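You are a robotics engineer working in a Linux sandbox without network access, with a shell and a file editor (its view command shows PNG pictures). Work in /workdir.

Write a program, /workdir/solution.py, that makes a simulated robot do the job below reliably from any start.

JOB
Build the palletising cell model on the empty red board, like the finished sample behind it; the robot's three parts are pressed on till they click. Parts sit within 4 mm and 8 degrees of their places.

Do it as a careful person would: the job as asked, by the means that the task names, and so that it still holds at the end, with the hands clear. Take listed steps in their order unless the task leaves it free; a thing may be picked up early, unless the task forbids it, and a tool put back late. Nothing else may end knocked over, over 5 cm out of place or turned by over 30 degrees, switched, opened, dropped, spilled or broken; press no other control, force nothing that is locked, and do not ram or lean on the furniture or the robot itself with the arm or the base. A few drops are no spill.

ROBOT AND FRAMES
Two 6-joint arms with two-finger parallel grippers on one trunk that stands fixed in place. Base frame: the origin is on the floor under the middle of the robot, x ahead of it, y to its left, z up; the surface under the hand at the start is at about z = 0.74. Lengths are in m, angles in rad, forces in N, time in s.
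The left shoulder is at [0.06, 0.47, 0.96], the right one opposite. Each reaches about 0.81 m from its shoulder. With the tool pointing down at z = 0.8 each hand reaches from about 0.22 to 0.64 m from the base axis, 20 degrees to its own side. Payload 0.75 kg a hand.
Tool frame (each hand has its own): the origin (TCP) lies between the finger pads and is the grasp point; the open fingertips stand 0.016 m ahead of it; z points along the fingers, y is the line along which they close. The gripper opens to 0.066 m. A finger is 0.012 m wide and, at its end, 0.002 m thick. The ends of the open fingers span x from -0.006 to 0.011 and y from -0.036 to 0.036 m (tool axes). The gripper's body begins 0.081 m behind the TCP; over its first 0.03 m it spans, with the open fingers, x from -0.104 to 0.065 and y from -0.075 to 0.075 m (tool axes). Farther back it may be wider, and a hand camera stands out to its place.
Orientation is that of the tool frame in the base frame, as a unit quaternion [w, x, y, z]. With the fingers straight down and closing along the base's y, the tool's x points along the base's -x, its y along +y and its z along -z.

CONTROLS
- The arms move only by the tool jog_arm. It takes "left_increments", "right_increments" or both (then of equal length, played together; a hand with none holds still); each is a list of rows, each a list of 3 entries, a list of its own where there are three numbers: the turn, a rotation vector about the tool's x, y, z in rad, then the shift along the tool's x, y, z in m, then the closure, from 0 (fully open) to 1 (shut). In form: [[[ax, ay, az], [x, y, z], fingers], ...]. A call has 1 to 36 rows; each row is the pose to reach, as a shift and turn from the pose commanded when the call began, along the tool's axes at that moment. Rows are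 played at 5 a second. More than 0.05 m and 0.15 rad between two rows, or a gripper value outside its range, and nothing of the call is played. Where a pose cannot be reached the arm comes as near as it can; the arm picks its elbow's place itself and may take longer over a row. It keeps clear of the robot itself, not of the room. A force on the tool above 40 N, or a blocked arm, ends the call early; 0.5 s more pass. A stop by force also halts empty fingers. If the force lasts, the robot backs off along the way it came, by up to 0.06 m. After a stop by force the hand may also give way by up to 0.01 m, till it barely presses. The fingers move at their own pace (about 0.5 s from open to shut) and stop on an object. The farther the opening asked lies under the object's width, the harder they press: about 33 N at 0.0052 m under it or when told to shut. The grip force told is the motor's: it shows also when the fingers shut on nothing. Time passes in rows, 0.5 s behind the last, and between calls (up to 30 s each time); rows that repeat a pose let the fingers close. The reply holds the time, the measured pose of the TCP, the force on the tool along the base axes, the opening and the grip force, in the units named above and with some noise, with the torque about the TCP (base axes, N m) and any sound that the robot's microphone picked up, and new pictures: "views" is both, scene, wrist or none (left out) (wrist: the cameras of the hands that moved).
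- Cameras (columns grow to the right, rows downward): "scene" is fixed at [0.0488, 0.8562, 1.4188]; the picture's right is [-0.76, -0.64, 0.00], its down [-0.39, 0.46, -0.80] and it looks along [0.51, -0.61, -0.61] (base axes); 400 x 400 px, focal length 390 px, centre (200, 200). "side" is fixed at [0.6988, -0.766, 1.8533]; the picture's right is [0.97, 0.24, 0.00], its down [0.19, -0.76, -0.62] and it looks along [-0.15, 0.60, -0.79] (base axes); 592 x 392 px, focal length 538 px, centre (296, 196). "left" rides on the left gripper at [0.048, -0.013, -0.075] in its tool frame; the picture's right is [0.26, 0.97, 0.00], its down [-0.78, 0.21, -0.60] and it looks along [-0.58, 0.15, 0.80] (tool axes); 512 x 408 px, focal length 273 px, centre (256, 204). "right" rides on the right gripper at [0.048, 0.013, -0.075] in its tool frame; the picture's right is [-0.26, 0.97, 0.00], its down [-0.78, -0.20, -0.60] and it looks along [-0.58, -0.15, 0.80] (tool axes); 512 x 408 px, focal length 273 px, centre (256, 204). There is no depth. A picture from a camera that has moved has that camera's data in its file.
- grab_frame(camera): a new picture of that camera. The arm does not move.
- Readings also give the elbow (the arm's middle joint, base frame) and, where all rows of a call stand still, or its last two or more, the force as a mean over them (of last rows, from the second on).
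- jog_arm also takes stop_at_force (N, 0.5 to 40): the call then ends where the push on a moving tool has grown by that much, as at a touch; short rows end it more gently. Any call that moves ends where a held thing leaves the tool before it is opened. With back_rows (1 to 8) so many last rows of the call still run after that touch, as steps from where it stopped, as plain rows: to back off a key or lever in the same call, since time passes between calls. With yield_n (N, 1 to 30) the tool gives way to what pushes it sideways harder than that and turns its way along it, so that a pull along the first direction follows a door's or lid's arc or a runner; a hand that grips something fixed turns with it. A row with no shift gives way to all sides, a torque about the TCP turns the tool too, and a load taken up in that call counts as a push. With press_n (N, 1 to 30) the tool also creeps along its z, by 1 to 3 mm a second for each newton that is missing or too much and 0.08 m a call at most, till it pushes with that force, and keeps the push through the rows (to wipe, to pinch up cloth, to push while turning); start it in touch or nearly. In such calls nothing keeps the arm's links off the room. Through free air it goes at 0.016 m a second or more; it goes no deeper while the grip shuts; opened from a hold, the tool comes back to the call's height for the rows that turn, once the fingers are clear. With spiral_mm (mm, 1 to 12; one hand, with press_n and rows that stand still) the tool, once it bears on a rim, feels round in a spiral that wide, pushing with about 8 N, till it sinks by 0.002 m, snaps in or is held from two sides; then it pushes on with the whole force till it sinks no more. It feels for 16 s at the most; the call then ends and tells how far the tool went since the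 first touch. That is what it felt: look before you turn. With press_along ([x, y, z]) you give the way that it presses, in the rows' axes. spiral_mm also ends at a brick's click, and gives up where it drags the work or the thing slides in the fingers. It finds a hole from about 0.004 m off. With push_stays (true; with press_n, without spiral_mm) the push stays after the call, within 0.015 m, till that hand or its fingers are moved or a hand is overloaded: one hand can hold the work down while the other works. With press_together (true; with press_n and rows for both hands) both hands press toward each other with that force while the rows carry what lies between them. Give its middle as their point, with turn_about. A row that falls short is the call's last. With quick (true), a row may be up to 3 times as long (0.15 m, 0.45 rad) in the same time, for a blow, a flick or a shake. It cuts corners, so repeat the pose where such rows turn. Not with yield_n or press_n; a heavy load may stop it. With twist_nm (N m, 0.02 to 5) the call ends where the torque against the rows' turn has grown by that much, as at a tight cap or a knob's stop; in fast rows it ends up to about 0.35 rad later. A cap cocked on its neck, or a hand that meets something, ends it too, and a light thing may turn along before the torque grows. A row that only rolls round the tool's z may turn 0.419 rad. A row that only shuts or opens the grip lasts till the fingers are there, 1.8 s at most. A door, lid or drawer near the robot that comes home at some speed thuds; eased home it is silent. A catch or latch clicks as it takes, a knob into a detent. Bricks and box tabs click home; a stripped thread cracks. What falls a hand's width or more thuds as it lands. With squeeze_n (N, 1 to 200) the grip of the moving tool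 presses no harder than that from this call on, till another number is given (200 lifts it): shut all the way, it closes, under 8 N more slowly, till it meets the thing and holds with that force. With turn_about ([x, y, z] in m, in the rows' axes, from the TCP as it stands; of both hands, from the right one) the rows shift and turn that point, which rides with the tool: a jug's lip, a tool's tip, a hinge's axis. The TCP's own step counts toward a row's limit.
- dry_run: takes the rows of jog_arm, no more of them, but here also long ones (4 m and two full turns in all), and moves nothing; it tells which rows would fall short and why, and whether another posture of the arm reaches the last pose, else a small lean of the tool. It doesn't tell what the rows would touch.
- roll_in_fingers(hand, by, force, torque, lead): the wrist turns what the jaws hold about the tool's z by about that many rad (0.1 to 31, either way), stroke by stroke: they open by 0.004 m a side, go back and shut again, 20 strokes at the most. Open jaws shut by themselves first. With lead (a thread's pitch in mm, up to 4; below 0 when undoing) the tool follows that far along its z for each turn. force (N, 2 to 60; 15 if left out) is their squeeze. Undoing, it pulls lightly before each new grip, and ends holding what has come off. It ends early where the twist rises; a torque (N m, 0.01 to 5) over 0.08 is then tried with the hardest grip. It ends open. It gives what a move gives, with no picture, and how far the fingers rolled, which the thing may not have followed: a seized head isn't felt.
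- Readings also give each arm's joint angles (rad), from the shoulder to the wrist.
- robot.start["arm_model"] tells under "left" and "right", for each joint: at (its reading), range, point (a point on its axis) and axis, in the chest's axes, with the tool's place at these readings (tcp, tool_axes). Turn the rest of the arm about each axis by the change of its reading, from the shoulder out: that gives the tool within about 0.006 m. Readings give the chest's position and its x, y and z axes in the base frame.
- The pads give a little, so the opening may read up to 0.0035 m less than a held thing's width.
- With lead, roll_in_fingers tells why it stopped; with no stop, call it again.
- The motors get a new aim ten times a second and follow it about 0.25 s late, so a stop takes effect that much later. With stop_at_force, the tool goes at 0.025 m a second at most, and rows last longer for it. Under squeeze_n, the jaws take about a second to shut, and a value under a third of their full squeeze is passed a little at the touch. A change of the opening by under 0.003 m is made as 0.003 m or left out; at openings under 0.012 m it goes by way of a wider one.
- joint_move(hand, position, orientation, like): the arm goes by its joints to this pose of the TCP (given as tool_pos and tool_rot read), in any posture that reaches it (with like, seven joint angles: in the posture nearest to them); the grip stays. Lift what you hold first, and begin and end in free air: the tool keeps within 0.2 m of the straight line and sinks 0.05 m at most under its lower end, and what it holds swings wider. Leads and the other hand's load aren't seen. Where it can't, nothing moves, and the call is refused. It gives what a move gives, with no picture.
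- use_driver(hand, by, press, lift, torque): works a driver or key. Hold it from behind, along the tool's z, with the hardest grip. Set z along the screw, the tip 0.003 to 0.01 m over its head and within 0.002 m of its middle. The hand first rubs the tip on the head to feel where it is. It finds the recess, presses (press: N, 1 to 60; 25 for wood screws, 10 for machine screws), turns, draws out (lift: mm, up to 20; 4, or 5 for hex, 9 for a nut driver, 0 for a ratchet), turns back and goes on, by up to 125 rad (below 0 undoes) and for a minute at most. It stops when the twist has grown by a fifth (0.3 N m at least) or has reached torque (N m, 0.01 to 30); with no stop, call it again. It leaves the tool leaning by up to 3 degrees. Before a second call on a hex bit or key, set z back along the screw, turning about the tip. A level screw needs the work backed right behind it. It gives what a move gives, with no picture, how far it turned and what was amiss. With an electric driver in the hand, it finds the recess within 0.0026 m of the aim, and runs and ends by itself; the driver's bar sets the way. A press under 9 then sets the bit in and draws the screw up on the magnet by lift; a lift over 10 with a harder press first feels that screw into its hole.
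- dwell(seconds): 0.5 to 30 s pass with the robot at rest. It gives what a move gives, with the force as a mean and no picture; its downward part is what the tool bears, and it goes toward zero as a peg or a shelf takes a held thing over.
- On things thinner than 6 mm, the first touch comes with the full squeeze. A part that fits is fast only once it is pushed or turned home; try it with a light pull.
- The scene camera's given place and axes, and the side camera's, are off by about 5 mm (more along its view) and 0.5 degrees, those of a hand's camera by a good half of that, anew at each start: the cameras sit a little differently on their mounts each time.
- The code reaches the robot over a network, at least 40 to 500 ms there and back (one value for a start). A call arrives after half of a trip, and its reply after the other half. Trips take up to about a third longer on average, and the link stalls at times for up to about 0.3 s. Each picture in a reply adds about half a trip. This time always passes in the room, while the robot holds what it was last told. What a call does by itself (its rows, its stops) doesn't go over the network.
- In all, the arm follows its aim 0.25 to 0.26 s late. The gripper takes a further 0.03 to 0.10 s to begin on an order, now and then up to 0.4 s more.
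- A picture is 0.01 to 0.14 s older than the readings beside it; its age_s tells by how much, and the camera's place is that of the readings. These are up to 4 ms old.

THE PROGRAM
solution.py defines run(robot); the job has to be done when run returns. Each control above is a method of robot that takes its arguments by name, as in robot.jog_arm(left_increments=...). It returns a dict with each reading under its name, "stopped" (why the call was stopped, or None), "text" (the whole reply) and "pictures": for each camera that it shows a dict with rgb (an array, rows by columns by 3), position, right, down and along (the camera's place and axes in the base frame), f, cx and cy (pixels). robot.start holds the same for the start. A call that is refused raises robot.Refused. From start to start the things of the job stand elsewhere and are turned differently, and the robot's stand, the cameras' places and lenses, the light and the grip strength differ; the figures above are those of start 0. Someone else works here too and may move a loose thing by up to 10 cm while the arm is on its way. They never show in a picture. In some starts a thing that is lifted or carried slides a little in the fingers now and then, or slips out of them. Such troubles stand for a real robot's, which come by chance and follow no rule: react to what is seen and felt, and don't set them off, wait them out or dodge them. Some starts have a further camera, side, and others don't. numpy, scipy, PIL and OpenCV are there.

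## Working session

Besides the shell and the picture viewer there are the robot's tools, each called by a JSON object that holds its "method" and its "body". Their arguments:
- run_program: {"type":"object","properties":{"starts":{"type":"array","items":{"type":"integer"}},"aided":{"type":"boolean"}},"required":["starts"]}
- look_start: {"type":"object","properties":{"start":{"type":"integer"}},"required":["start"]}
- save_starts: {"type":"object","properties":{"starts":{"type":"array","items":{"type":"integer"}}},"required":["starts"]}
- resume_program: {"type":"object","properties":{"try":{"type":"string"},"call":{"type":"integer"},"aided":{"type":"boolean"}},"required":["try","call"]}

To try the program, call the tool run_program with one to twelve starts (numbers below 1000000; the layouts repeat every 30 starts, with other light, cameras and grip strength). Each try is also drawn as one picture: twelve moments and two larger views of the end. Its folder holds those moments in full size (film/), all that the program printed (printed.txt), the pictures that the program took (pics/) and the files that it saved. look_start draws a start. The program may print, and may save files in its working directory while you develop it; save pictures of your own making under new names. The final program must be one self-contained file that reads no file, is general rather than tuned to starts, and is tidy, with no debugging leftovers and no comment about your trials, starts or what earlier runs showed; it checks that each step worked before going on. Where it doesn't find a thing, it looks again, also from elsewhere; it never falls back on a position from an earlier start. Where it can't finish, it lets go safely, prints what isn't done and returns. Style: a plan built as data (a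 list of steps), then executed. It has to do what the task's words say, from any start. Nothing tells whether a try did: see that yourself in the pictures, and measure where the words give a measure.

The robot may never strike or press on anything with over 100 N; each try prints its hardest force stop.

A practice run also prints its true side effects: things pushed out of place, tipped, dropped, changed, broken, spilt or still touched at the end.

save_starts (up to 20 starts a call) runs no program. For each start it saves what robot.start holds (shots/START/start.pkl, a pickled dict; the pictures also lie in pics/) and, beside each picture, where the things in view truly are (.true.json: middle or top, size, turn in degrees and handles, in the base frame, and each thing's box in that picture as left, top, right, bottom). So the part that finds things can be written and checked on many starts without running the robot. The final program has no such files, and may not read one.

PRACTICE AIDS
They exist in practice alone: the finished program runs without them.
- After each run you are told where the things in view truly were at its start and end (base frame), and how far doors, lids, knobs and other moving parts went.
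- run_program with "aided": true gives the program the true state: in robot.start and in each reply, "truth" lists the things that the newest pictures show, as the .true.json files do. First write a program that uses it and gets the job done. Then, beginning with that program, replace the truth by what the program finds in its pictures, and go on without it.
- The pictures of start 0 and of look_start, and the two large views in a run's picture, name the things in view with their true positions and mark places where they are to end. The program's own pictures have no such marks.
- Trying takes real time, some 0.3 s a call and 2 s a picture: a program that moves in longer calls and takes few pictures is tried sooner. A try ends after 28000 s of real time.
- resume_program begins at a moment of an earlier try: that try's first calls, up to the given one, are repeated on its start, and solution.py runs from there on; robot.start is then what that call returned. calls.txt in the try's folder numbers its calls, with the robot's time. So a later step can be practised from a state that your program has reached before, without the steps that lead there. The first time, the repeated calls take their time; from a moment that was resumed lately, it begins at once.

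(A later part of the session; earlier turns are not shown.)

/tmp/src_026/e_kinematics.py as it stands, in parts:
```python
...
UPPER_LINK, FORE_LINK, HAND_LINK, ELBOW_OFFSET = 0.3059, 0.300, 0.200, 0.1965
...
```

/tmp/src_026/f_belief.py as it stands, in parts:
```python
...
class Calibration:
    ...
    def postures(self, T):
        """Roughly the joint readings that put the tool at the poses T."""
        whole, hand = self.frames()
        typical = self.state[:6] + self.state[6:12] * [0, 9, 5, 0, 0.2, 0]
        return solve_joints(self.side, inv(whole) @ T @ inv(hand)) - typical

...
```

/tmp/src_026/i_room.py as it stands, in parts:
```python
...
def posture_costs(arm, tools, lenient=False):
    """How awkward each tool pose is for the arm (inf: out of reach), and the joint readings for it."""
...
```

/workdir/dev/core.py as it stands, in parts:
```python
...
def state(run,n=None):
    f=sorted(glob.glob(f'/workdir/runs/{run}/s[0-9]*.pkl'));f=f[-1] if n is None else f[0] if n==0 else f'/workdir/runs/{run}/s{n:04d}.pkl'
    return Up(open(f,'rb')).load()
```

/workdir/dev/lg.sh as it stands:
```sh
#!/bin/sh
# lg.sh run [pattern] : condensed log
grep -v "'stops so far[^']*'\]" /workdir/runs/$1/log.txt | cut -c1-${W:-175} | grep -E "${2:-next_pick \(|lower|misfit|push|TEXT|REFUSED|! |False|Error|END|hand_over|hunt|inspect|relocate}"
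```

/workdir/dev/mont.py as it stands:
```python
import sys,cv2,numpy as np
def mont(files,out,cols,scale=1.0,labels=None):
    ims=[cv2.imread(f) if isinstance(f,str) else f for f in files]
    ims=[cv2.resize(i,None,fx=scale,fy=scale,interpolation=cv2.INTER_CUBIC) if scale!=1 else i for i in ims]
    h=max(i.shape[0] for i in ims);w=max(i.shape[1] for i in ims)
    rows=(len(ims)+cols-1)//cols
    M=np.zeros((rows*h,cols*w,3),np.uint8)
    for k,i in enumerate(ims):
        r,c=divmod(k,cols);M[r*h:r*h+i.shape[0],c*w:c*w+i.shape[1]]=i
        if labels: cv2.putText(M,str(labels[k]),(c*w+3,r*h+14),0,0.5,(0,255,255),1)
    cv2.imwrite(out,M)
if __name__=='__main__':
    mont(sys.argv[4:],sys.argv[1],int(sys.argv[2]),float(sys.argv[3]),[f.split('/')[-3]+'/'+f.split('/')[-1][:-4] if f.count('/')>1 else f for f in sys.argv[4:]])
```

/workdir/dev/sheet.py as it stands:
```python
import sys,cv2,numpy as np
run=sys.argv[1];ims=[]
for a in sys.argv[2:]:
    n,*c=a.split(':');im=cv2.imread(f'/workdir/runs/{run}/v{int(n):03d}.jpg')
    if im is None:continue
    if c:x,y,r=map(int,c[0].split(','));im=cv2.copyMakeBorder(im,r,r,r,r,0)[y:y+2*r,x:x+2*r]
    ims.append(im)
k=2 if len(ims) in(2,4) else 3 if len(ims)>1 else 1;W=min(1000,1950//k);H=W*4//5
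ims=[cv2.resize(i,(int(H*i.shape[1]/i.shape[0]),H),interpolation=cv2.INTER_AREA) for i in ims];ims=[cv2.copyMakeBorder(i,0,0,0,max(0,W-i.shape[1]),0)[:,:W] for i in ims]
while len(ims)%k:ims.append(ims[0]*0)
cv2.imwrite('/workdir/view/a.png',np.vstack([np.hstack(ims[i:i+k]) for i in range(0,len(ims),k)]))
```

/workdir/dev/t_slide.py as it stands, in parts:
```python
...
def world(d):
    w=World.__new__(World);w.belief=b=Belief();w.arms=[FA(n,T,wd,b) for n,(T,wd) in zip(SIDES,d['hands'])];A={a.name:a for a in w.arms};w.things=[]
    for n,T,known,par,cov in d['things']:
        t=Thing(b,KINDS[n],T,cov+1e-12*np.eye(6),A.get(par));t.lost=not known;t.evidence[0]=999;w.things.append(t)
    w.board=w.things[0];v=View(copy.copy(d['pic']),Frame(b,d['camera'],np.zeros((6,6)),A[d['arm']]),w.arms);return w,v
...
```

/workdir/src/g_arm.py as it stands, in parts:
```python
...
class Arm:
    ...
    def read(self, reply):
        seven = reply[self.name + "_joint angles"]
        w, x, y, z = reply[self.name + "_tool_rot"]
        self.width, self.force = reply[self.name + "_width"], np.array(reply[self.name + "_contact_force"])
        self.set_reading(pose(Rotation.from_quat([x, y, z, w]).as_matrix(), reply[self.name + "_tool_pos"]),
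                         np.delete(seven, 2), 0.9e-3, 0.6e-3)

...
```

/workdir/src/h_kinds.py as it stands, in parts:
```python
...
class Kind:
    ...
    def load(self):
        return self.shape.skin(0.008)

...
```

View /workdir/runs/031_start120/film.png

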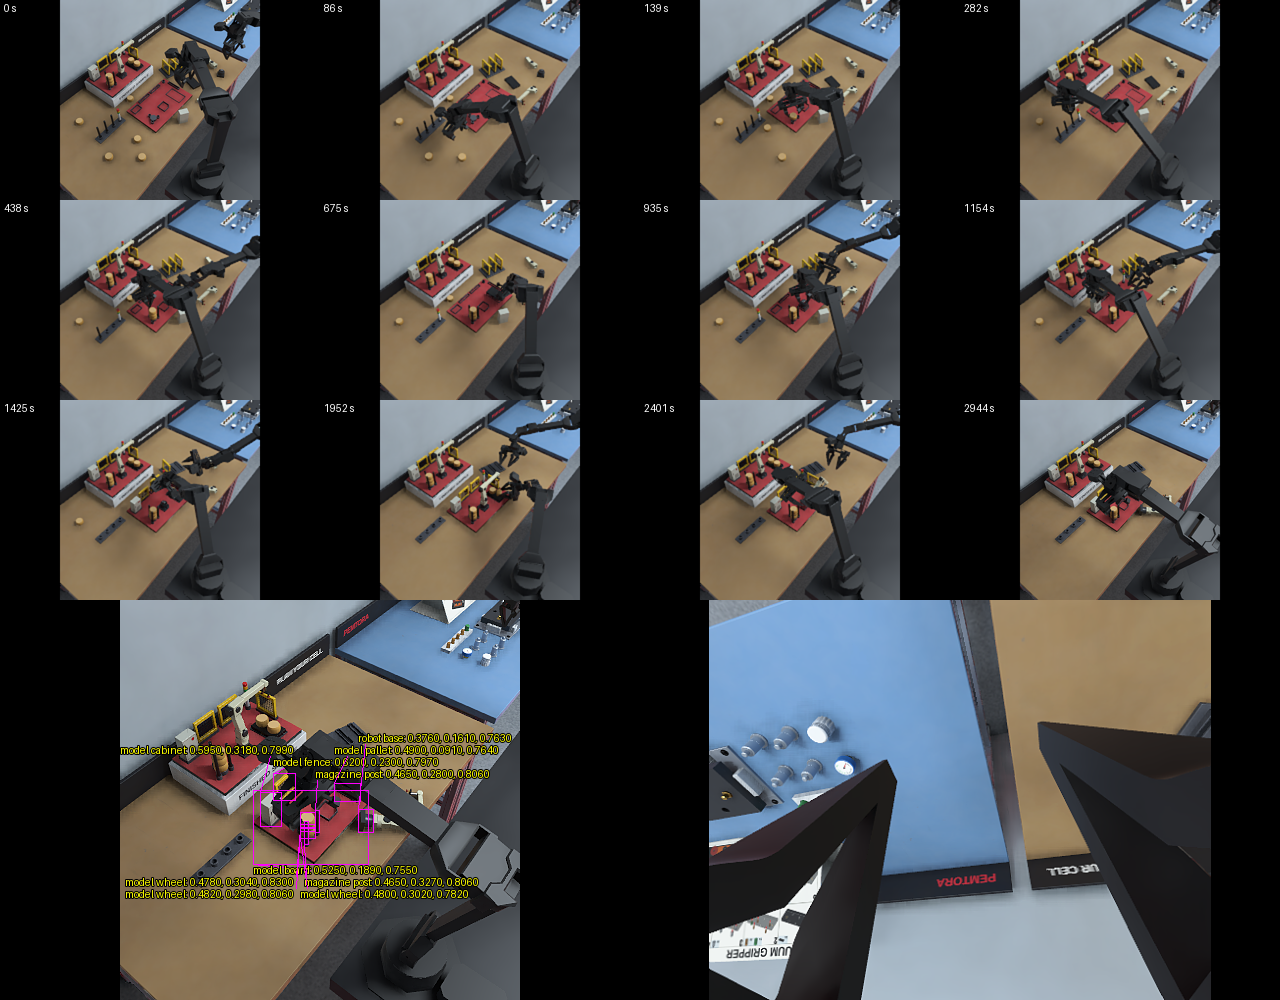

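```bash
cd /workdir && for s in 120 126; do echo == $s; W=170 sh dev/lg.sh 031_start$s "." | awk '/> put post/{p=1} /next_pick \(.pallet/{exit} p' | grep -E "next_pick \(|lower|holds|MISS|! |TEXT|wheel (True|False)|post False|> put post" | head -42; done
```

```text
== 120
[130 284s c47 w334] > put post@[609.6 474.8 853.7]
[149 330s c51 w366]  lower post sunk 13.6/14 doubt 0.35 from [ 0.5  0.4 18.3] to [ 0.3 -1.   0.4] turn [ 0.  -0.1 -0.3] tilt 0
[153 334s c52 w373]  v40 l post False 0.45 n61 [0. 0. 0. 0. 0. 0.] 
[153 334s c52 w373]  holds post True [-1.1 -0.7 -0.7 -0.1 -0.2  0.6]
[161 359s c54 w386]  v41 l wheel True 0.76/0.78 n68 [-0.1  0.2 -0.4  1.   2.8  1.7] 
[161 359s c54 w386]  holds wheel True [ -0.6   0.3 -60.2   1.    2.8   1.1]
[161 359s c54 w387] < next_pick ('post 1', 'post@[607.9 523.3 798.1]', np.float64(0.7), 'Put')
[168 377s c55 w396]  v43 l wheel True 0.85 n63 [ 0.  -0.1 -1.9  1.  -1.2  0.4] 
[173 387s c57 w404] > put post@[606.4 521.6 846.1]
[194 436s c61 w438]  lower post sunk 12.1/14 doubt 0.60 from [ 0.2 -0.2 18.1] to [ 0.7 -0.1  1.9] turn [-0.  -0.1  0. ] tilt 10
[198 440s c65 w449]  holds post True [ 0.   0.1 -0.1  0.1  0.1  1.7]
[204 456s c66 w457]  v52 l wheel True 0.90/0.91 n69 [-0.  -0.1 -0.1  0.1  1.4 -0.8] 
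[204 456s c66 w457]  holds wheel False [ -0.5   0.3 -60.3   1.    4.    0.6]
[204 456s c66 w457] < next_pick ('magazine wheel 3', 'wheel@[464.5 313.4 830.8]', np.float64(0.1), 'Put')
[208 466s c67 w462]  v53 l wheel True 0.82 n69 [-0.2  0.2 -0.  -0.1  0.4 -0.1] 
[211 470s c68 w465]  v54 l wheel True 0.86 n95 [ 0.   0.1 -0.2  0.1  0.2 -0.1] 
[215 480s c68 w470]  MISS l [-0.7  0.3 -3.2] of [-0. -0. 60.] F [ 0.5 -0.4 -2.8] lag [-0.5 -7.3 -0.7 -0.5  4.1 -0.6]
[216 480s c68 w472]  v55 l wheel True 0.87 n90 [-0.4 -0.2 -0.6 -0.2 -0.1  0.3] 
[218 483s c69 w475]  v56 l wheel True 0.87/0.87 n90 [ 0.1 -0.  -0.3 -0.   0.   0.1] 
[221 489s c70 w479]  v57 l wheel True 0.86 n82 [ 0.   0.  -0.2 -0.1 -0.   0.1] 
[224 496s c70 w482]  lower wheel sunk -1.5/0 doubt 0.38 from [0.4 0.1 5.2] to [-0.1  0.4  1.5] turn [ 0.  -0.1 -0.1] tilt 10
[227 498s c71 w486]  v58 l wheel True 0.88/0.87 n95 [-0.4  0.6 -0.4  0.2  0.7 -1. ] 
[227 498s c71 w486]  holds wheel True [-0.3  0.5 -0.1  0.2  1.2  0.4]
[230 506s c71 w489]  MISS l [-1.3  0.4  2.8] of [-0. -0. 45.] F [ 0.5  0.4 -0.7] lag [-1.1 -3.8 -2.1 -0.9  0.5  1.4]
[232 507s c72 w491] v59 l wheel True 0.83/0.84 n70 [-0.2  0.7 -0.2 -0.6 -0.1 -0.2] 
[232 507s c72 w491] holds wheel True [-0.5  1.2 -0.3 -0.3  1.1  0.3]
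[232 507s c73 w492] < next_pick ('post 2', 'post@[606.6 570.9 798.2]', np.float64(0.6), 'Put')
[244 532s c74 w505] > put post@[604.7 571.  847.6]
[249 555s c75 w518]  MISS l [ 0.4 -0.8 -3.3] of [0.1 1.2 0. ] F [-2.8  0.9 -4.2] lag [-1.7 -2.4 -5.4  0.6  2.7  6.1]
[266 594s c78 w546]  lower post sunk 12.5/14 doubt 0.51 from [-0.1  0.1 17.9] to [ 0.4 -0.1  1.5] turn [0.1 0.  0.1] tilt 10
[270 597s c81 w559]  holds post True [ 0.3 -0.1  0.6  1.1  0.3  0.4]
[275 611s c82 w563]  MISS r [ 0.7  0.4 -4. ] of [-0.  0. 15.] F [ 4.9  7.8 -1.1] lag [ 0.  -4.7  2.8  0.   4.7 -2.8]
[281 629s c83 w573]  v70 l wheel True 0.83/0.82 n70 [ 0.3  0.   0.2  2.  -2.1 -0.5] 
[281 629s c83 w573]  holds wheel True [ -0.9   0.8 -60.1   1.3  -0.6   0. ]
== 126
[130 292s c50 w339] > put post@[583.6 292.8 848.6]
[152 345s c54 w374]  lower post sunk 12.0/14 doubt 0.34 from [-0.6 -0.1 18.7] to [-0.3  0.5  2. ] turn [-0.1  0.2 -0. ] tilt 1
[156 348s c58 w386]  holds post True [ 0.  -0.2  0.2  0.9 -0.3 -0.6]
[159 358s c58 w389]  MISS l [ 1.8 -2.6  3.4] of [-0. -0. 15.] F [ 3.6 -4.5 -0.3] lag [ -1.4 -10.7   1.4  -0.4   2.1   2.8]
[167 382s c59 w399]  v40 l wheel True 0.91/0.93 n71 [-0.1  0.1 -0.4 -0.3 -0.1 -0.1] 
[167 382s c59 w399]  holds wheel True [-0.1 -0.  59.4  1.2 -1.5  0.2]
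[167 382s c60 w400] < next_pick ('post 1', 'post@[610.1 335.2 798.3]', np.float64(0.6), 'Put')
[171 391s c60 w404]  v41 l wheel True 0.77 n36 [ 0.   0.   0.5 -0.   0.2 -0.3] 
[171 391s c60 w404]  v41 l wheel True 0.87 n58 [-0.   0.   0.2 -0.2 -0.1  0. ] 
[173 395s c60 w405]  MISS l [ 1.4 -1.   4.3] of [-3.4  0.4  0. ] F [14.7 -4.   3. ] lag [ -2.2 -10.5   5.5  -1.2   2.3  -1.3]
[175 398s c60 w407]  v42 l wheel True 0.80 n44 [ 0.  -0.1 -0.2  0.2 -0.   0. ] 
[175 398s c60 w407]  v42 l wheel True 0.89 n67 [-0.   0.1  0.2 -0.1  0.   0.1] 
[182 411s c62 w416] > put post@[609.9 334.  854.3]
[185 420s c62 w422]  MISS l [  -2.     3.7 -124.4] of [ 1.3 -0.8  0.1] F [ 5.4 -5.1 10.9] lag [-0.7 -1.2  5.3 -0.8  4.9  3. ]
[204 475s c67 w464]  lower post sunk -1.3/14 doubt 1.15 from [-0.5  0.3 17.6] to [ 3.  -3.5 15.3] turn [0.  0.1 0.1] tilt 4
[217 521s c74 w505]  MISS l [-0.4 -0.4 -5.4] of [ 2.1  0.6 -0.3] F [-5.7  5.7 -3.4] lag [-2.1 -5.5  0.8  0.6  2.4 -0.1]
[218 523s c74 w506]  MISS l [ 1.2  0.4 -3.2] of [0.4 0.4 5.4] F [ 0.2  0.2 -2.3] lag [-1.4 -7.4  1.4 -0.   4.3  0.4]
[230 545s c75 w522]  lower post sunk 13.1/14 doubt 0.82 from [ 0.8  0.  19.5] to [-1.6  1.2  0.9] turn [-0.1 -0.2 -0. ] tilt 9
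[234 548s c79 w530]  v55 l post False 0.54/0.59 n33 [0. 0. 0. 0. 0. 0.] 
[242 579s c82 w551]  MISS r [-2.2 -1.1 -3. ] of [ 0.  0. 15.] F [-0.2  0.3 -0.7] lag [ 0.  -0.5 -3.7  0.   0.5 -3.7]
[251 598s c84 w566]  lower post sunk 13.2/14 doubt 0.86 from [-0.3 -0.4 18.1] to [0.8 0.2 0.8] turn [-0.1 -0.   0.1] tilt 8
[255 602s c88 w578]  holds post True [-0.1 -0.7  0.   0.4  0.4  0.3]
[263 629s c88 w588]  v62 l wheel True 0.93 n67 [-0.  -0.   0.7 -4.7 -1.  -1. ] 
[263 629s c89 w588]  holds wheel False [ 0.   0.1 59.9 -2.6 -2.4 -0.6]
[263 629s c89 w588] < next_pick ('magazine wheel 3', 'wheel@[452.4  92.3 829.8]', np.float64(0.1), 'Put')
[266 638s c89 w592]  v63 l wheel True 0.84 n67 [-0.2 -0.1 -0.3 -1.2  0.8  0.4] 
[271 647s c90 w597]  v64 l wheel True 0.76 n96 [-0.   0.1  0.2 -0.2  0.   0.1] 
[276 657s c91 w603]  v65 l wheel True 0.85 n100 [0.3 0.5 0.  0.  0.2 0.1] 
[278 659s c92 w606]  v66 l wheel True 0.87/0.87 n98 [-0.1  0.2 -0.2 -0.  -0.   0. ] 
[280 663s c92 w608]  v67 l wheel True 0.83 n82 [-0.1  0.1  0.  -0.  -0.1  0.1] 
[281 666s c92 w610]  MISS l [-0.9  2.4 -2.7] of [-1.3 -0.  -4.4] F [-5.4  5.2 -3.9] lag [  1.1 -12.4   3.5  -2.2   2.1  -0.3]
[285 674s c92 w614]  lower wheel sunk -0.5/0 doubt 0.55 from [-0.4  0.4  3.9] to [-0.2 -0.4  0.5] turn [ 0.1 -0.1  0. ] tilt 1
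[288 677s c93 w617]  v68 l wheel True 0.79/0.78 n94 [-0.1  0.8  0.6 -0.5 -0.5 -0.2] 
[288 677s c93 w617]  holds wheel True [-0.   0.8  0.7 -0.8 -0.7  0.2]
[293 687s c94 w622] v69 l wheel True 0.86/0.88 n60 [-0.1 -0.1  0.2 -0.1  0.3 -0.2] 
[293 687s c94 w622] holds wheel True [-0.2  0.7  0.9 -0.9 -0.4  0. ]
[293 687s c95 w622] < next_pick ('post 2', 'post@[558.6 253.8 798.3]', np.float64(0.5), 'Put')
[295 692s c95 w626]  v70 l wheel True 0.74 n26 [ 0.  -0.   0.2 -0.   0.4  0.1] 
[299 699s c95 w628]  v71 l wheel True 0.76 n54 [ 0.1 -0.  -0.   0.2  0.3  0. ] 
[303 708s c96 w634]  MISS l [-0.2 -0.1  5.2] of [ 0. -0. 30.] F [ 0.9  0.4 -0.4] lag [-1.2 -3.  -4.5 -1.7  2.3 -1.9]
[304 708s c97 w636] > put post@[558.1 252.2 857.4]
[318 746s c99 w659]  MISS l [-0.2  0.  -3.3] of [-0.4  0.4 -0.9] F [-5.5  5.4 -4.4] lag [-0.8 -6.7 -0.9 -1.3 -1.4  3.1]
```

```bash
cd /workdir && export OMP_NUM_THREADS=1 OPENBLAS_NUM_THREADS=1 && W=170 sh dev/lg.sh 031_start126 "." | awk -F'[][ ]' '$2>=180 && $2<=204' | head -30; sed -n 180,204p runs/031_start126/calls.txt | tr '\n' ';'; cat > /tmp/t.py <<'E'
exec(open('/workdir/dev/core.py').read())
for run in('031_start126','031_start120'):
  b=state(run);print(run)
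  for f in sorted(glob.glob(f'/workdir/runs/{run}/v0[3-6][0-9].pkl')):
    d=pickle.load(open(f,'rb'))
    if d['arm']=='left' and any(t[0]=='post' and t[3]=='left' for t in d['things']):
        T=d['hands'][0][0];a=b.world.arms[0];c,q=posture_costs(a,T,True);q=a.calibration.postures(T)[0]
        print(f[-8:-4],d['call'],T[:3,3]*1000,'z',T[:3,2],'bend',round(q[2]+a.calibration.state[2]-ELBOW_OFFSET,2),'read',round(q[2]-ELBOW_OFFSET,2))
E
python /tmp/t.py
```

```text
[182 411s c62 w415]  v43 l rod rack True 0.89/0.89 n194 [-0.   0.   0.  -0.  -0.1 -0. ] 
[182 411s c62 w416]  v43 l post True 0.96 n61 [ 0.4 -0.3 -0.   0.5  0.8  0.3] 
[182 411s c62 w416] > put post@[609.9 334.  854.3]
[184 416s c62 w419]  v44 l rod rack True 0.84 n104 [ 0.1 -0.1  0.1  0.9  0.2  0.8] 
[184 416s c62 w420]  v44 l board True 0.89 n695 [ 0.1  0.2 -0.  -0.4 -0.1 -0.8] 
[184 416s c62 w420]  v44 l post True 0.96 n60 [-0.1 -0.   0.  -0.1 -0.   0.2] 
[185 420s c62 w422]  MISS l [  -2.     3.7 -124.4] of [ 1.3 -0.8  0.1] F [ 5.4 -5.1 10.9] lag [-0.7 -1.2  5.3 -0.8  4.9  3. ]
[187 423s c63 w425]  v45 l board True 0.83 n575 [-0.   0.1 -0.  -0.  -0.1  0.1] 
[187 423s c63 w426]  way v45 cabinet edge [-10.] col [60.5]
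[187 423s c63 w426]  v45 l cabinet True 0.78 n92 [-0.  -0.1 -0.   0.  -0.1  0.5] [-190.1]
[191 437s c64 w434]  v46 r board True 0.88 n483 [-0.1 -0.  -0.   0.2 -0.2  0.4] 
[195 454s c66 w446]  v47 r board True 0.91 n888 [-0.2  0.   0.1 -0.4  1.3  1.2] 
[195 454s c66 w447]  v47 r rod rack True 0.86 n58 [ 0.  -0.  -0.   0.2  0.   0.1] 
[195 454s c66 w449]  v47 r post True 0.91/0.92 n104 [ 1.9  3.1  0.3 -6.   3.2  5. ] 
[204 475s c67 w464]  lower post sunk -1.3/14 doubt 1.15 from [-0.5  0.3 17.6] to [ 3.  -3.5 15.3] turn [0.  0.1 0.1] tilt 4
180 408.7 s jog_arm;181 410.7 s jog_arm;182 410.9 s grab_frame;183 415.9 s jog_arm;184 416.2 s grab_frame;185 419.5 s jog_arm;186 423.1 s jog_arm;187 423.4 s grab_frame;188 426.1 s jog_arm;189 433.6 s jog_arm;190 436.6 s jog_arm;191 436.9 s grab_frame;192 443.5 s jog_arm;193 450.1 s jog_arm;194 454.3 s jog_arm;195 454.6 s grab_frame;196 459.1 s jog_arm;197 460.9 s jog_arm;198 462.6 s jog_arm;199 464.4 s jog_arm;200 466.2 s jog_arm;201 468.0 s jog_arm;202 470.6 s jog_arm;203 473.0 s jog_arm;204 475.4 s jog_arm;031_start126
v032 130 [586.21 291.53 903.18] z [-0.01  0.01 -1.  ] bend 0.69 read 0.68
v033 134 [437.52  61.84 984.77] z [-0.01  0.   -1.  ] bend 0.37 read 0.37
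v034 137 [436.77  62.95 882.89] z [-0.01 -0.   -1.  ] bend 0.76 read 0.75
v037 149 [441.73  69.7  879.17] z [-0.02  0.01 -1.  ] bend 0.76 read 0.75
v043 182 [612.16 332.79 908.62] z [ 0.01 -0.   -1.  ] bend 0.57 read 0.57
v044 184 [492.11  91.59 982.02] z [ 0.02 -0.03 -1.  ] bend 0.15 read 0.15
v045 187 [493.62  90.03 881.51] z [-0.01 -0.   -1.  ] bend 0.54 read 0.53
v048 206 [484.22  89.18 874.42] z [ 0.06 -0.05 -1.  ] bend 0.79 read 0.78
v053 223 [482.77  91.25 876.25] z [ 0.12 -0.12 -0.99] bend 0.95 read 0.94
v056 237 [480.8   92.29 875.71] z [ 0.12 -0.12 -0.99] bend 0.95 read 0.95
031_start120
v033 130 [611.87 472.34 906.8 ] z [ 0.01  0.   -1.  ] bend 0.44 read 0.44
v034 134 [449.5  277.93 991.4 ] z [ 0.03 -0.01 -1.  ] bend 1.18 read 1.18
v035 137 [450.57 279.39 880.26] z [-0.  0. -1.] bend 1.37 read 1.37
v038 146 [454.06 286.08 877.11] z [ 0.01 -0.   -1.  ] bend 1.38 read 1.38
v044 173 [606.22 517.42 897.56] z [-0.    0.17 -0.98] bend 0.52 read 0.53
v045 177 [501.22 308.88 978.75] z [-0.18  0.05 -0.98] bend 0.7 read 0.7
v046 180 [502.97 308.09 877.47] z [-0.17  0.05 -0.98] bend 0.95 read 0.95
v049 189 [495.17 307.04 873.84] z [-0.17  0.04 -0.98] bend 1.0 read 1.0
v062 244 [602.38 575.   899.06] z [ 0.08 -0.15 -0.99] bend 0.58 read 0.58
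v063 248 [449.41 335.25 976.7 ] z [-0.13  0.13 -0.98] bend 1.13 read 1.13
v064 252 [450.48 335.95 876.83] z [-0.11  0.12 -0.99] bend 1.34 read 1.34
v067 262 [455.14 328.68 873.66] z [-0.11  0.12 -0.99] bend 1.31 read 1.31
```

```bash
cd /workdir && W=160 sh dev/lg.sh 031_start143 "next_pick \(|lower|holds.*False|TEXT|REFUSED|! |Error|END|hand_over|hunt|audit|search" | awk '/next_pick \(.pallet.,/{p=1} p' | head -75
```

```text
[302 708s c90 w617] < next_pick ('pallet', 'pallet@[ 471.9 -190.8  748. ]', np.float64(1.0), 'Put')
[314 738s c90 w631]  TEXT jog_arm ['stopped in row 7 (right hand): the held thing left the tool; the commanded pose is now the measured one']
[314 738s c90 w631] ! pick Trouble('there is nothing between the fingers')
[315 740s c90 w631]  > hunt
[321 749s c91 w636]   search pallet True [0.86] pallet@[ 474.6 -190.5  746.8] 73
[321 749s c91 w636] < next_pick ('pallet', 'pallet@[ 474.6 -190.5  746.8]', np.float64(1.2), 'Put')
[347 806s c95 w670]  lower pallet sunk 4.8/5 doubt 0.34 from [ 0.3 -0.6  9.6] to [0.1 0.2 0.2] turn [-0.1 -0.1  0. ] tilt 10
[354 817s c96 w676] < next_pick ('pallet wheel 1', 'wheel@[736.7 491.1 752.2]', np.float64(1.2), 'Put')
[382 883s c98 w715]  lower wheel sunk -0.9/0 doubt 0.57 from [ 0.3 -0.3  4.8] to [0.  0.4 0.9] turn [-0.2 -0.   0.1] tilt 30
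[390 895s c99 w723] < next_pick ('pallet wheel 2', 'wheel@[345.8 131.1 752.2]', np.float64(1.3), 'Put')
[414 954s c103 w761]  lower wheel sunk -0.7/0 doubt 0.48 from [-0.2 -0.1  4.7] to [-0.1  0.1  0.7] turn [0.1 0.2 0.2] tilt 20
[422 967s c106 w770] < next_pick ('base', 'base@[ 625.8 -391.5  763.4]', np.float64(2.6), 'Put')
[424 973s c106 w774] < next_pick ('base', 'base@[ 625.7 -391.6  763.5]', np.float64(2.6), 'Put')
[451 1038s c111 w820]  lower base sunk -2.2/0 doubt 2.03 from [-0.2  0.1  4.8] to [-0.5 -0.4  2.2] turn [0.1 0.1 0. ] tilt 10
[457 1051s c112 w825] < next_pick ('base', 'base@[329.7 -15.4 765.7]', np.float64(0.3), 'Put')
[485 1122s c120 w877]  lower base sunk 7.9/10 doubt 0.48 from [ 0.3 -0.2 14.9] to [ 1.1 -0.   2.1] turn [-0.1 -0.   0. ] tilt 0
[491 1132s c120 w888]   TEXT jog_arm ['heard: snap', 'stopped in row 4 (left hand): the force on the tool passed its limit at 40 N (the readings are from after 
[497 1143s c121 w896] < next_pick ('beacon', 'beacon@[598.5 313.4 797.9]', np.float64(5.2), 'Pass')
[512 1177s c126 w923] > hand_over beacon@[599.  312.2 844.3] pass at [440. -80. 900.] to right pad[-0. -0. 90.] z[-0.5 -0.5 -0.8] w15 c0.0
[562 1312s c134 w1029]  lower beacon sunk 10.7/14 doubt 0.77 from [ 0.5  0.2 18. ] to [1.6 0.4 3.3] turn [ 0.1 -0.2 -0. ] tilt 39
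[570 1328s c138 w1046] < next_pick ('cabinet', 'cabinet@[353.2  57.  783. ]', np.float64(0.2), 'Put')
[596 1396s c145 w1097]  lower cabinet sunk 9.7/10 doubt 0.49 from [ 0.2 -0.1 15.2] to [-0.3  0.5  0.3] turn [-0.  -0.  -0.2] tilt 10
[604 1410s c148 w1110] < next_pick ('fence 1', 'fence@[ 643.2 -175.9  788.9]', np.float64(4.5), 'Pass')
[618 1440s c150 w1133] > hand_over fence@[ 644.4 -173.   835.8] pass at [360.  80. 900.] to left pad[34. -0. 75.] z[-0.5  0.  -0.9] w9 c0.2
[657 1532s c155 w1206]  lower fence sunk 8.0/10 doubt 0.77 from [-0.1  0.2 14.7] to [0.6 0.5 2. ] turn [0.1 0.1 0.1] tilt 30
[665 1548s c158 w1223] < next_pick ('fence 2', 'fence@[ 642.5 -225.9  788.9]', np.float64(9.8), 'Pass')
[680 1588s c160 w1251] > hand_over fence@[ 640.7 -223.9  837.3] pass at [360.  80. 900.] to left pad[35.6  9.6 64.6] z[ 0.  -0.9 -0.5] w7 c2.5
[720 1695s c166 w1338]  lower fence sunk 8.7/10 doubt 0.60 from [-0.2 -0.3 15.3] to [ 0.8 -0.3  1.3] turn [-0.1  0.  -0. ] tilt 60
[728 1711s c170 w1363] < next_pick ('fence 3', 'fence@[ 641.3 -275.9  788.9]', np.float64(0.5), 'Put')
[757 1786s c175 w1421]  lower fence sunk 9.4/10 doubt 0.49 from [-0.2  0.3 13.6] to [ 0.4 -0.3  0.6] turn [0.  0.1 0.2] tilt 20
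[765 1802s c179 w1435] < next_pick ('upper arm', 'upper arm@[ 489.5 -301.9  757.7]', np.float64(3.6), 'Pass')
[777 1825s c180 w1450] > hand_over upper arm@[ 488.3 -302.5  787.6] pass at [440. -80. 900.] to left pad[-2.  0. 66.] z[ 0.2  0.  -1. ] w20 c0.0
[812 1917s c189 w1531]  lower upper arm sunk 1.9/12 doubt 0.68 from [-0.7 -0.4 16.2] to [ 0.9 -0.5 10.1] turn [-0.1  0.1 -0. ] tilt 11
[817 1929s c195 w1544] ! put Trouble('there is nothing between the fingers')
[819 1934s c195 w1546] < next_pick ('upper arm', 'upper arm@[481.6  86.8 859.6]', np.float64(0.8), 'Put')
[826 1957s c198 w1560]   search upper arm True [0.39, 0.08] upper arm@[461.5   9.  773.6] 170
[826 1957s c198 w1560] ! pick Trouble('the upper arm does not lie as it seemed to')
[826 1957s c199 w1560] < next_pick ('upper arm', 'upper arm@[461.5   9.  773.6]', np.float64(4.4), 'Pass')
[830 1979s c200 w1571]   search upper arm True [0.66] upper arm@[457.   14.5 794.8] 171
[830 1979s c200 w1571] ! pick Trouble('the upper arm does not lie as it seemed to')
[831 1983s c202 w1574] < next_pick ('upper arm', 'upper arm@[457.   14.5 794.8]', np.float64(4.9), 'Put')
[857 2041s c207 w1614]  lower upper arm sunk -1.0/0 doubt 1.97 from [-0.1 -0.6  4.5] to [-0.5 -0.1  1. ] turn [-0.1 -0.1  0.1] tilt 48
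[863 2053s c207 w1619] < next_pick ('upper arm', 'upper arm@[329.4  -0.3 797.6]', np.float64(0.7), 'Put')
[894 2135s c216 w1681]  lower upper arm sunk 7.8/12 doubt 0.75 from [ 0.4  0.4 16.9] to [ 0.8 -1.8  4.2] turn [-0.1 -0.1  0.3] tilt 12
[898 2142s c216 w1690]   TEXT jog_arm ['heard: snap']
[904 2154s c217 w1698] < next_pick ('forearm', 'forearm@[ 375.2 -320.7  756.4]', np.float64(4.5), 'Pass')
[919 2189s c218 w1717] > hand_over forearm@[ 373.8 -321.7  790.7] pass at [440. -80. 900.] to left pad[ 0.   0.  30.3] z[ 0.3  0.  -0.9] w29 c0.0
[963 2305s c228 w1808]  lower forearm sunk 9.0/12 doubt 0.75 from [-0.6 -0.1 16.1] to [ 0.8 -0.3  3. ] turn [0.1 0.  0.1] tilt 21
[968 2313s c228 w1819]   TEXT jog_arm ['heard: snap']
[974 2324s c228 w1825] > audit
[980 2340s c233 w1836]  holds wheel False [ -0.3   1.8  43.4  12.5 -19.   -0.3]
[980 2340s c233 w1836]  holds wheel False [  0.2  -0.  137.   -1.6  -3.2  -1.6]
[991 2367s c236 w1852] > hunt
[991 2367s c236 w1853] < next_pick ('pallet wheel 2', 'wheel@[458.  -25.6 782.5]', np.float64(1.9), 'Put')
[1002 2397s c238 w1872]  TEXT jog_arm ['stopped in row 18 (right hand): the arm was blocked; the commanded pose is now the measured one']
[1002 2397s c238 w1872] ! pick Trouble('stopped in row 18 (right hand): the arm was blocked; the commanded pose is now the measured one')
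[1034 2460s c240 w1957]  lower wheel sunk -6.3/0 doubt 0.65 from [0.9 0.5 6.5] to [2.3 1.2 6.3] turn [-0.  -0.2  0.2] tilt 41
[1037 2464s c241 w1964]  holds wheel False [-1.8  0.3 -1.   0.7  2.4  7.4]
[1055 2502s c242 w2015]  lower wheel sunk -6.9/0 doubt 0.91 from [0.3 0.9 6.9] to [2.1 2.3 6.9] turn [-0.1 -0.   0.3] tilt 42
[1058 2505s c243 w2021]  holds wheel False [ 0.4  0.7  0.1 -2.3  2.7  8.1]
[1086 2560s c244 w2094]  lower wheel sunk -7.2/0 doubt 0.72 from [0.9 0.9 7.4] to [3.  1.8 7.2] turn [-0.  -0.3  0.2] tilt 43
[1089 2564s c245 w2099]  holds wheel False [ 5.3 -2.6 -0.2  1.8 -2.5  7.6]
[1097 2582s c245 w2126] ! put Trouble("something is in the fingers' way")
[1098 2587s c245 w2132] < next_pick ('pallet wheel 2', 'wheel@[462.8 -27.7 791.6]', np.float64(4.7), 'Put')
[1107 2610s c246 w2146]   search wheel False [0.28, 0, 0]  211
[1110 2614s c247 w2150]    search wheel True [0.76] wheel@[458.6 -44.6 779.1] 212
[1110 2614s c247 w2150]  ! confirm Trouble('the wheel does not lie as it seemed to')
[1110 2614s c247 w2150] ! pick Trouble('the wheel does not lie as it seemed to')
[1111 2621s c248 w2153] < next_pick ('pallet wheel 2', 'wheel@[458.6 -44.6 779.1]', np.float64(11.1), 'Pass')
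[1124 2653s c249 w2172]  TEXT jog_arm ['stopped in row 6 (right hand): the force on the tool passed its limit at 40 N (the readings are from after the stop); th
[1125 2655s c249 w2176] ! pick Trouble('stopped in row 6 (right hand): the force on the tool passed its limit at 40 N (the readings are from after the stop); th
[1126 2658s c249 w2177] < next_pick ('pallet wheel 2', 'wheel@[452.3 -35.3 792.6]', np.float64(11.0), 'Pass')
[1149 2706s c251 w2208] > hand_over wheel@[458.7 -35.9 994. ] pass at [360. -80. 900.] to left pad[-0.  -7.7 19.4] z[ 0.   0.8 -0.6] w41 c3.0
[1151 2715s c251 w2214]  TEXT jog_arm ['heard: thud, thud', 'stopped in row 21 (right hand): the held thing left the tool; the commanded pose is now the measure
[1151 2715s c251 w2214] ! hand_over Trouble('there is nothing between the fingers')
```

```bash
cd /workdir && W=160 sh dev/lg.sh 031_start143 "." | awk -F'[][ ]' '$2>=796 && $2<=819' | grep -v -E "way v" | head -40; python dev/sheet.py 031_start143 165 166 167 168
```

```text
[796 1870s c184 w1486] > put upper arm@[425.1 -53.4 929.2]
[799 1882s c184 w1497]  v165 l board True 0.86 n428 [ 0.1  0.4 -0.1 -0.   0.8  0.1] 
[799 1882s c186 w1500]  v165 l upper arm True 0.77/0.78 n277 [-0.4  0.5 -0.2 -0.5 -0.7 -1.3] 
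[801 1887s c186 w1504]  v166 l board True 0.88 n419 [ 0.1  0.  -0.  -0.3 -0.1  0.4] 
[801 1887s c187 w1505]  v166 l base True 0.49/0.66 n70 [-0.   0.   0.3  1.5 -3.4  0.1] [-418.9 -571.4 -681.8]
[801 1887s c188 w1505]  v166 l upper arm True 0.74 n278 [-0.   0.   0.1 -0.1 -0.  -0.1] 
[805 1901s c188 w1517]  v167 r board True 0.86 n721 [ 0.   0.1  0.  -0.   0.5  0.4] 
[805 1901s c189 w1518]  v167 r base True 0.68 n84 [-0.9 -0.6 -0.5  0.3  0.8  1.6] [-433.7 -571.5 -687.9]
[805 1901s c189 w1518]  v167 r upper arm True 0.82 n132 [-0.2 -0.1  0.1  0.6  0.2  0.6] 
[812 1917s c189 w1531]  lower upper arm sunk 1.9/12 doubt 0.68 from [-0.7 -0.4 16.2] to [ 0.9 -0.5 10.1] turn [-0.1  0.1 -0. ] tilt 11
[812 1917s c189 w1531]  > ease upper arm@[481.5  87.4 859.5]
[815 1920s c192 w1537]  v168 r board True 0.74/0.74 n712 [ 0.   0.   0.1 -0.  -0.3 -0.1] 
[815 1920s c192 w1537]  v168 r base False 0.55 n70 [0. 0. 0. 0. 0. 0.] [-433.7 -571.5 -687.9]
[815 1920s c193 w1538]  v168 r upper arm False 0.41/0.42 n147 [0. 0. 0. 0. 0. 0.] 
[816 1920s c193 w1540]  v169 l board True 0.76 n426 [-0.1  0.1 -0.1 -0.   0.7  0.2] 
[816 1920s c193 w1541]  v169 l base False 0.50 n49 [0. 0. 0. 0. 0. 0.] [-433.7 -571.5 -687.9]
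[816 1920s c195 w1542]  v169 l upper arm False 0.23/0.37 n284 [0. 0. 0. 0. 0. 0.] 
[817 1929s c195 w1544] ! put Trouble('there is nothing between the fingers')
[817 1929s c195 w1544] > recover
[819 1934s c195 w1546] > next_pick
[819 1934s c195 w1546] < next_pick ('upper arm', 'upper arm@[481.6  86.8 859.6]', np.float64(0.8), 'Put')
[819 1934s c195 w1546] > pick upper arm@[481.6  86.8 859.6] left pad[-2.  0. 66.] z[ 0.2  0.  -1. ] w20 c0.3
```

View /workdir/view/a.png

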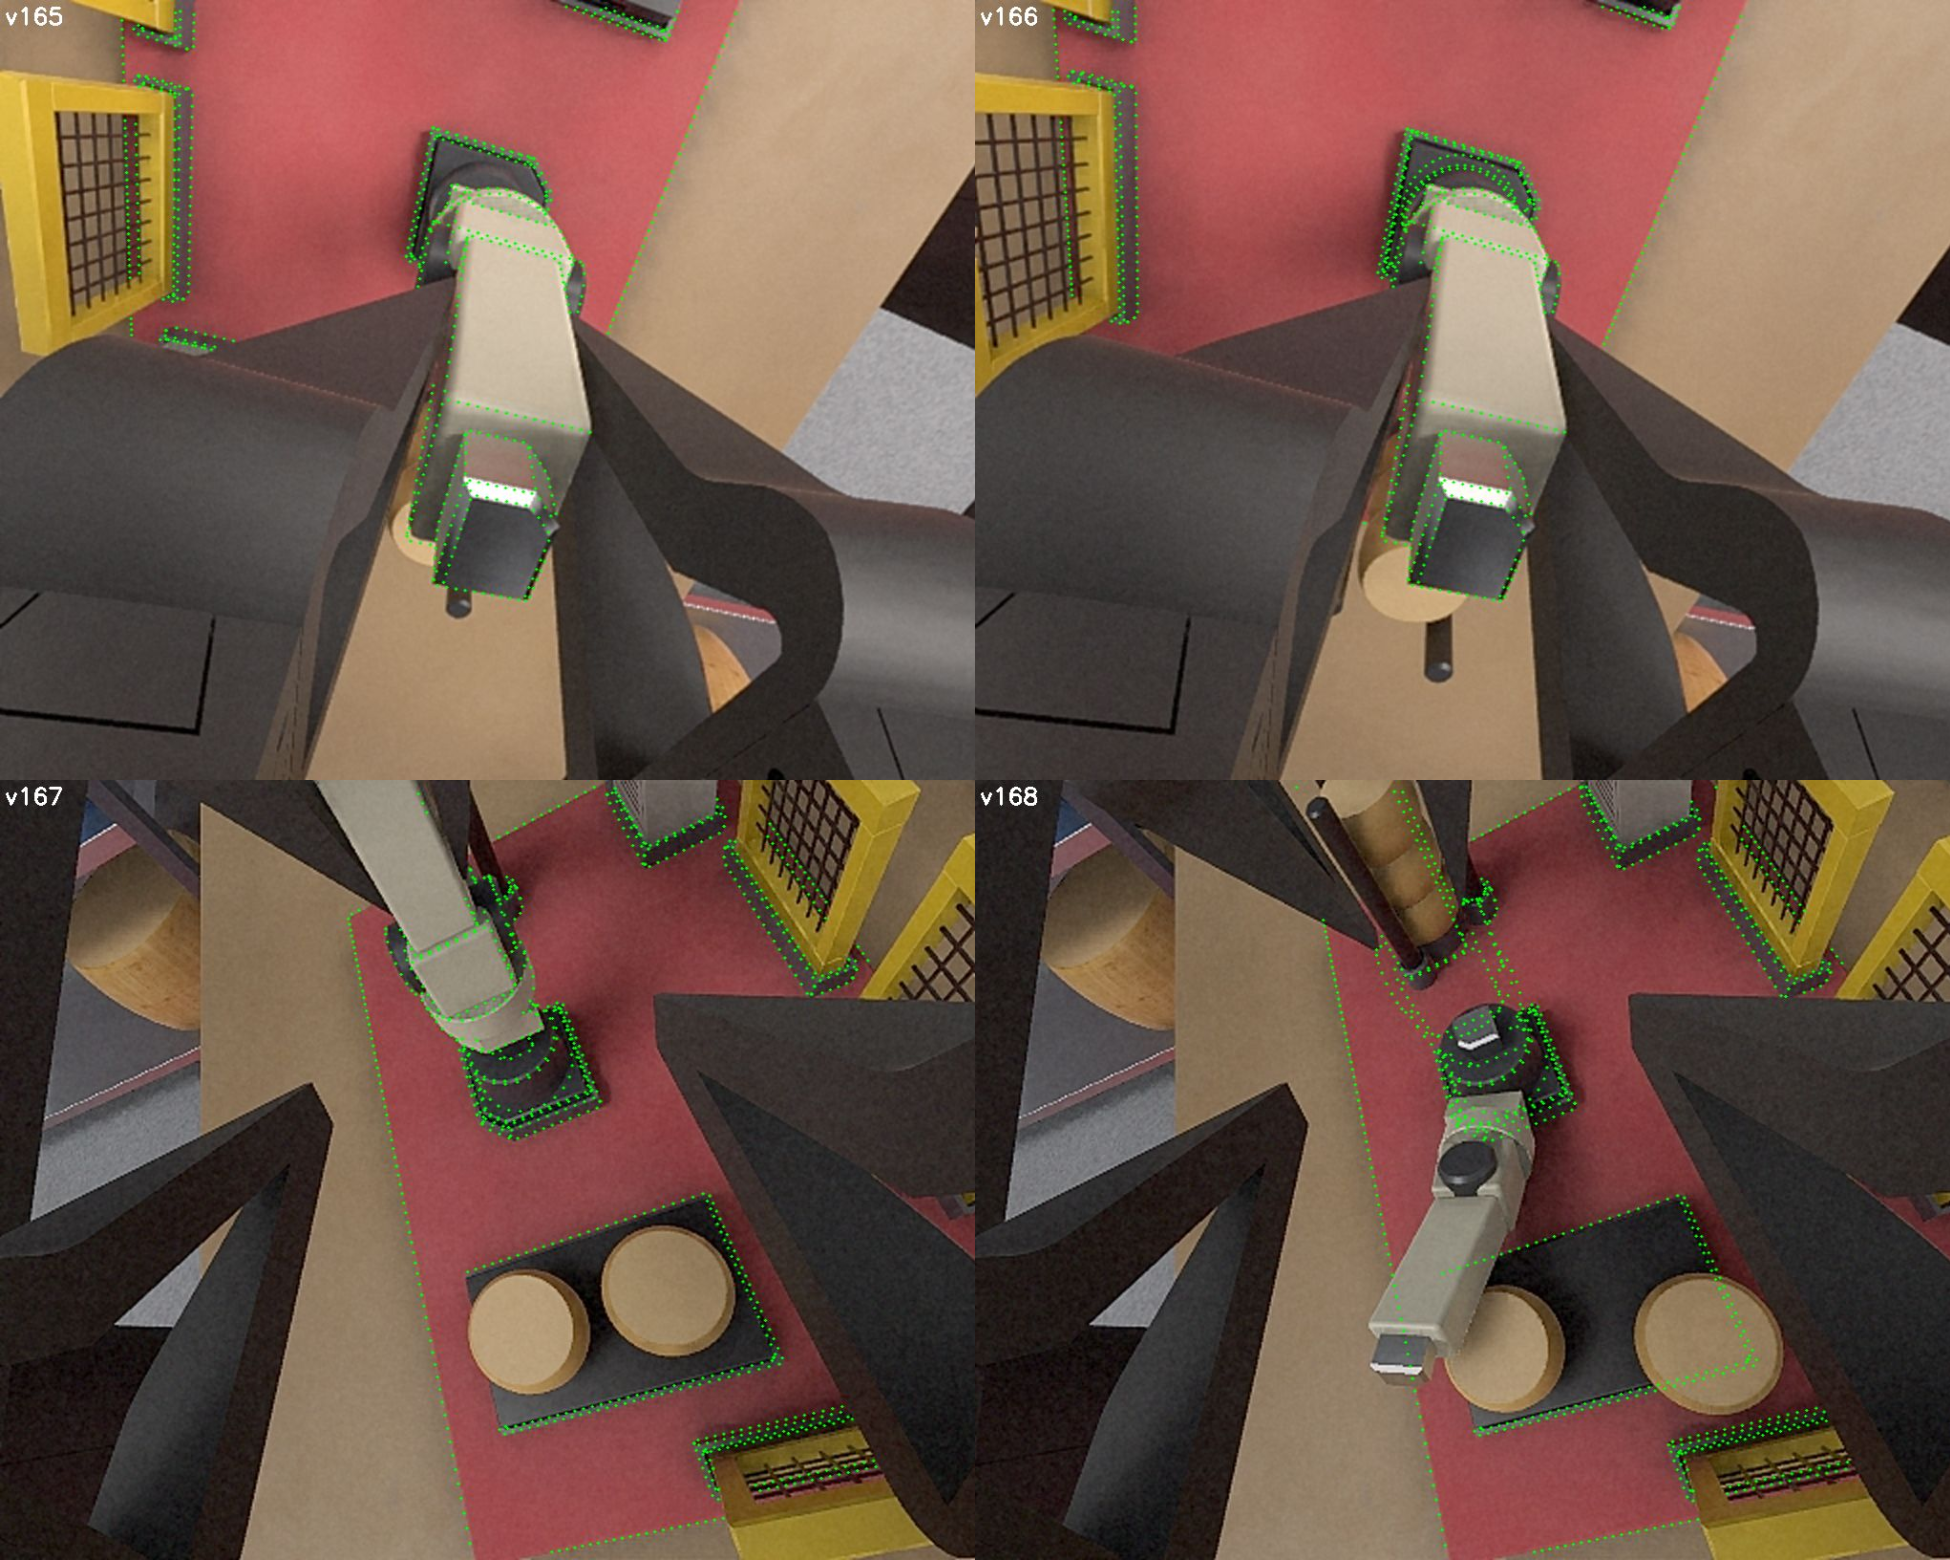

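```bash
cd /workdir && for s in 123 125 131 136 139 141 143 149; do echo -n "$s: "; awk '/next_pick \(.post/{p=1} /next_pick \(.pallet/{exit} p' runs/031_start$s/log.txt | grep -E "lower post|holds wheel" | sed -E 's/.*lower post sunk ([-0-9.]+).*from (\[[^]]*\]) to (\[[^]]*\]).*tilt ([0-9]+)/P\1 t\4/; s/.*holds wheel (T|F)[a-z]* \[ *[-0-9.]+ +[-0-9.]+ +[-0-9.]+ +([-0-9.]+) +([-0-9.]+).*/W(\2,\3)/' | tr '\n' ' '; echo; done; for k in "upper arm" forearm base cabinet pallet beacon fence post; do echo -n "$k: "; grep -h "lower $k sunk" runs/02[36]_*/log.txt runs/031_*/log.txt | grep -v "/0 " | sed -E 's/.*sunk ([-0-9.]+)\/.*/\1/' | sort -n | awk '{a[NR]=$1} END{for(i=1;i<=NR;i++) if(a[i]<6||i==NR) printf "%s ",a[i]; print " n=" NR}'; done; sed -n '/^def turned_about/,/^def /p;/^def blend/,/^def /p' src/a_geom.py
```

```text
123: P13.5 t11 W(-1.4,0.2) P13.2 t0 W(-1.6,1.2) P12.6 t1 W(-1.3,0.9) 
125: P12.0 t0 W(-0.6,-1.2) P13.6 t10 W(-0.4,-0.7) P13.7 t0 W(-0.2,-0.6) 
131: P13.5 t30 W(-0.6,0.3) P-1.9 t19 P-0.7 t21 P14.5 t24 W(-0.1,-0.1) P12.4 t30 W(-0.,-0.1) 
136: P13.2 t19 W(-0.2,0.2) P12.3 t9 W(-0.2,0.1) P11.9 t19 W(-0.2,0.8) 
139: P13.1 t10 W(-0.8,-0.7) P14.0 t10 W(-2.,-0.5) P13.0 t20 W(-2.1,-0.5) 
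141: P13.4 t0 W(0.5,-0.7) P13.7 t10 W(0.5,-0.6) P13.6 t0 W(0.6,-0.6) 
143: P12.2 t10 P16.3 t10 W(-0.4,0.5) P13.3 t0 W(-0.5,0.4) P13.5 t0 W(-0.,-0.4) 
149: P13.5 t0 W(0.4,-0.4) P12.8 t10 W(-1.8,-0.1) P13.4 t10 W(-2.1,-0.2) 
upper arm: 0.1 1.0 1.3 1.9 3.7 11.5  n=34
forearm: -0.2 3.4 4.9 10.8  n=30
base: -2.2 -1.8 -1.4 -0.8 -0.7 -0.7 -0.7 -0.6 -0.6 -0.6 -0.4 -0.3 -0.3 -0.2 -0.1 -0.1 0.0 0.0 0.1 0.1 0.3 0.5 0.5 0.7 0.7 1.0 1.0 1.2 1.4 1.4 1.7 1.8 2.0 2.0 2.0 2.1 2.2 2.2 2.4 2.4 2.5 2.6 2.6 2.7 3.4 3.9 4.1 4.2 4.5 4.6 8.7  n=71
cabinet: -22.4 0.3 0.4 3.3 10.5  n=35
pallet: -7.1 -0.4 0.6 1.1 2.0 2.3 2.9 2.9 3.0 3.0 3.1 3.2 3.4 3.4 3.4 3.5 3.5 3.6 3.7 3.7 3.8 3.8 3.9 3.9 3.9 4.0 4.1 4.1 4.2 4.2 4.3 4.4 4.5 4.5 4.6 4.8 4.8 5.3 5.4 5.8 5.9  n=41
beacon: 3.6 14.0  n=33
fence: -1.3 0.2 0.4 0.9 2.5 2.6 4.7 5.5 10.7  n=103
post: -3.2 -2.9 -1.9 -1.3 -1.0 -0.8 -0.7 2.7 2.8 3.4 16.3  n=116
def turned_about(T, point, turn):
    return pose(rot(turn), point) @ shifted(T, -point)


def twist_between(A, B):
def blend(A, B, t):
    return nudged(A, t * twist_between(A, B))


def unit(v):
```

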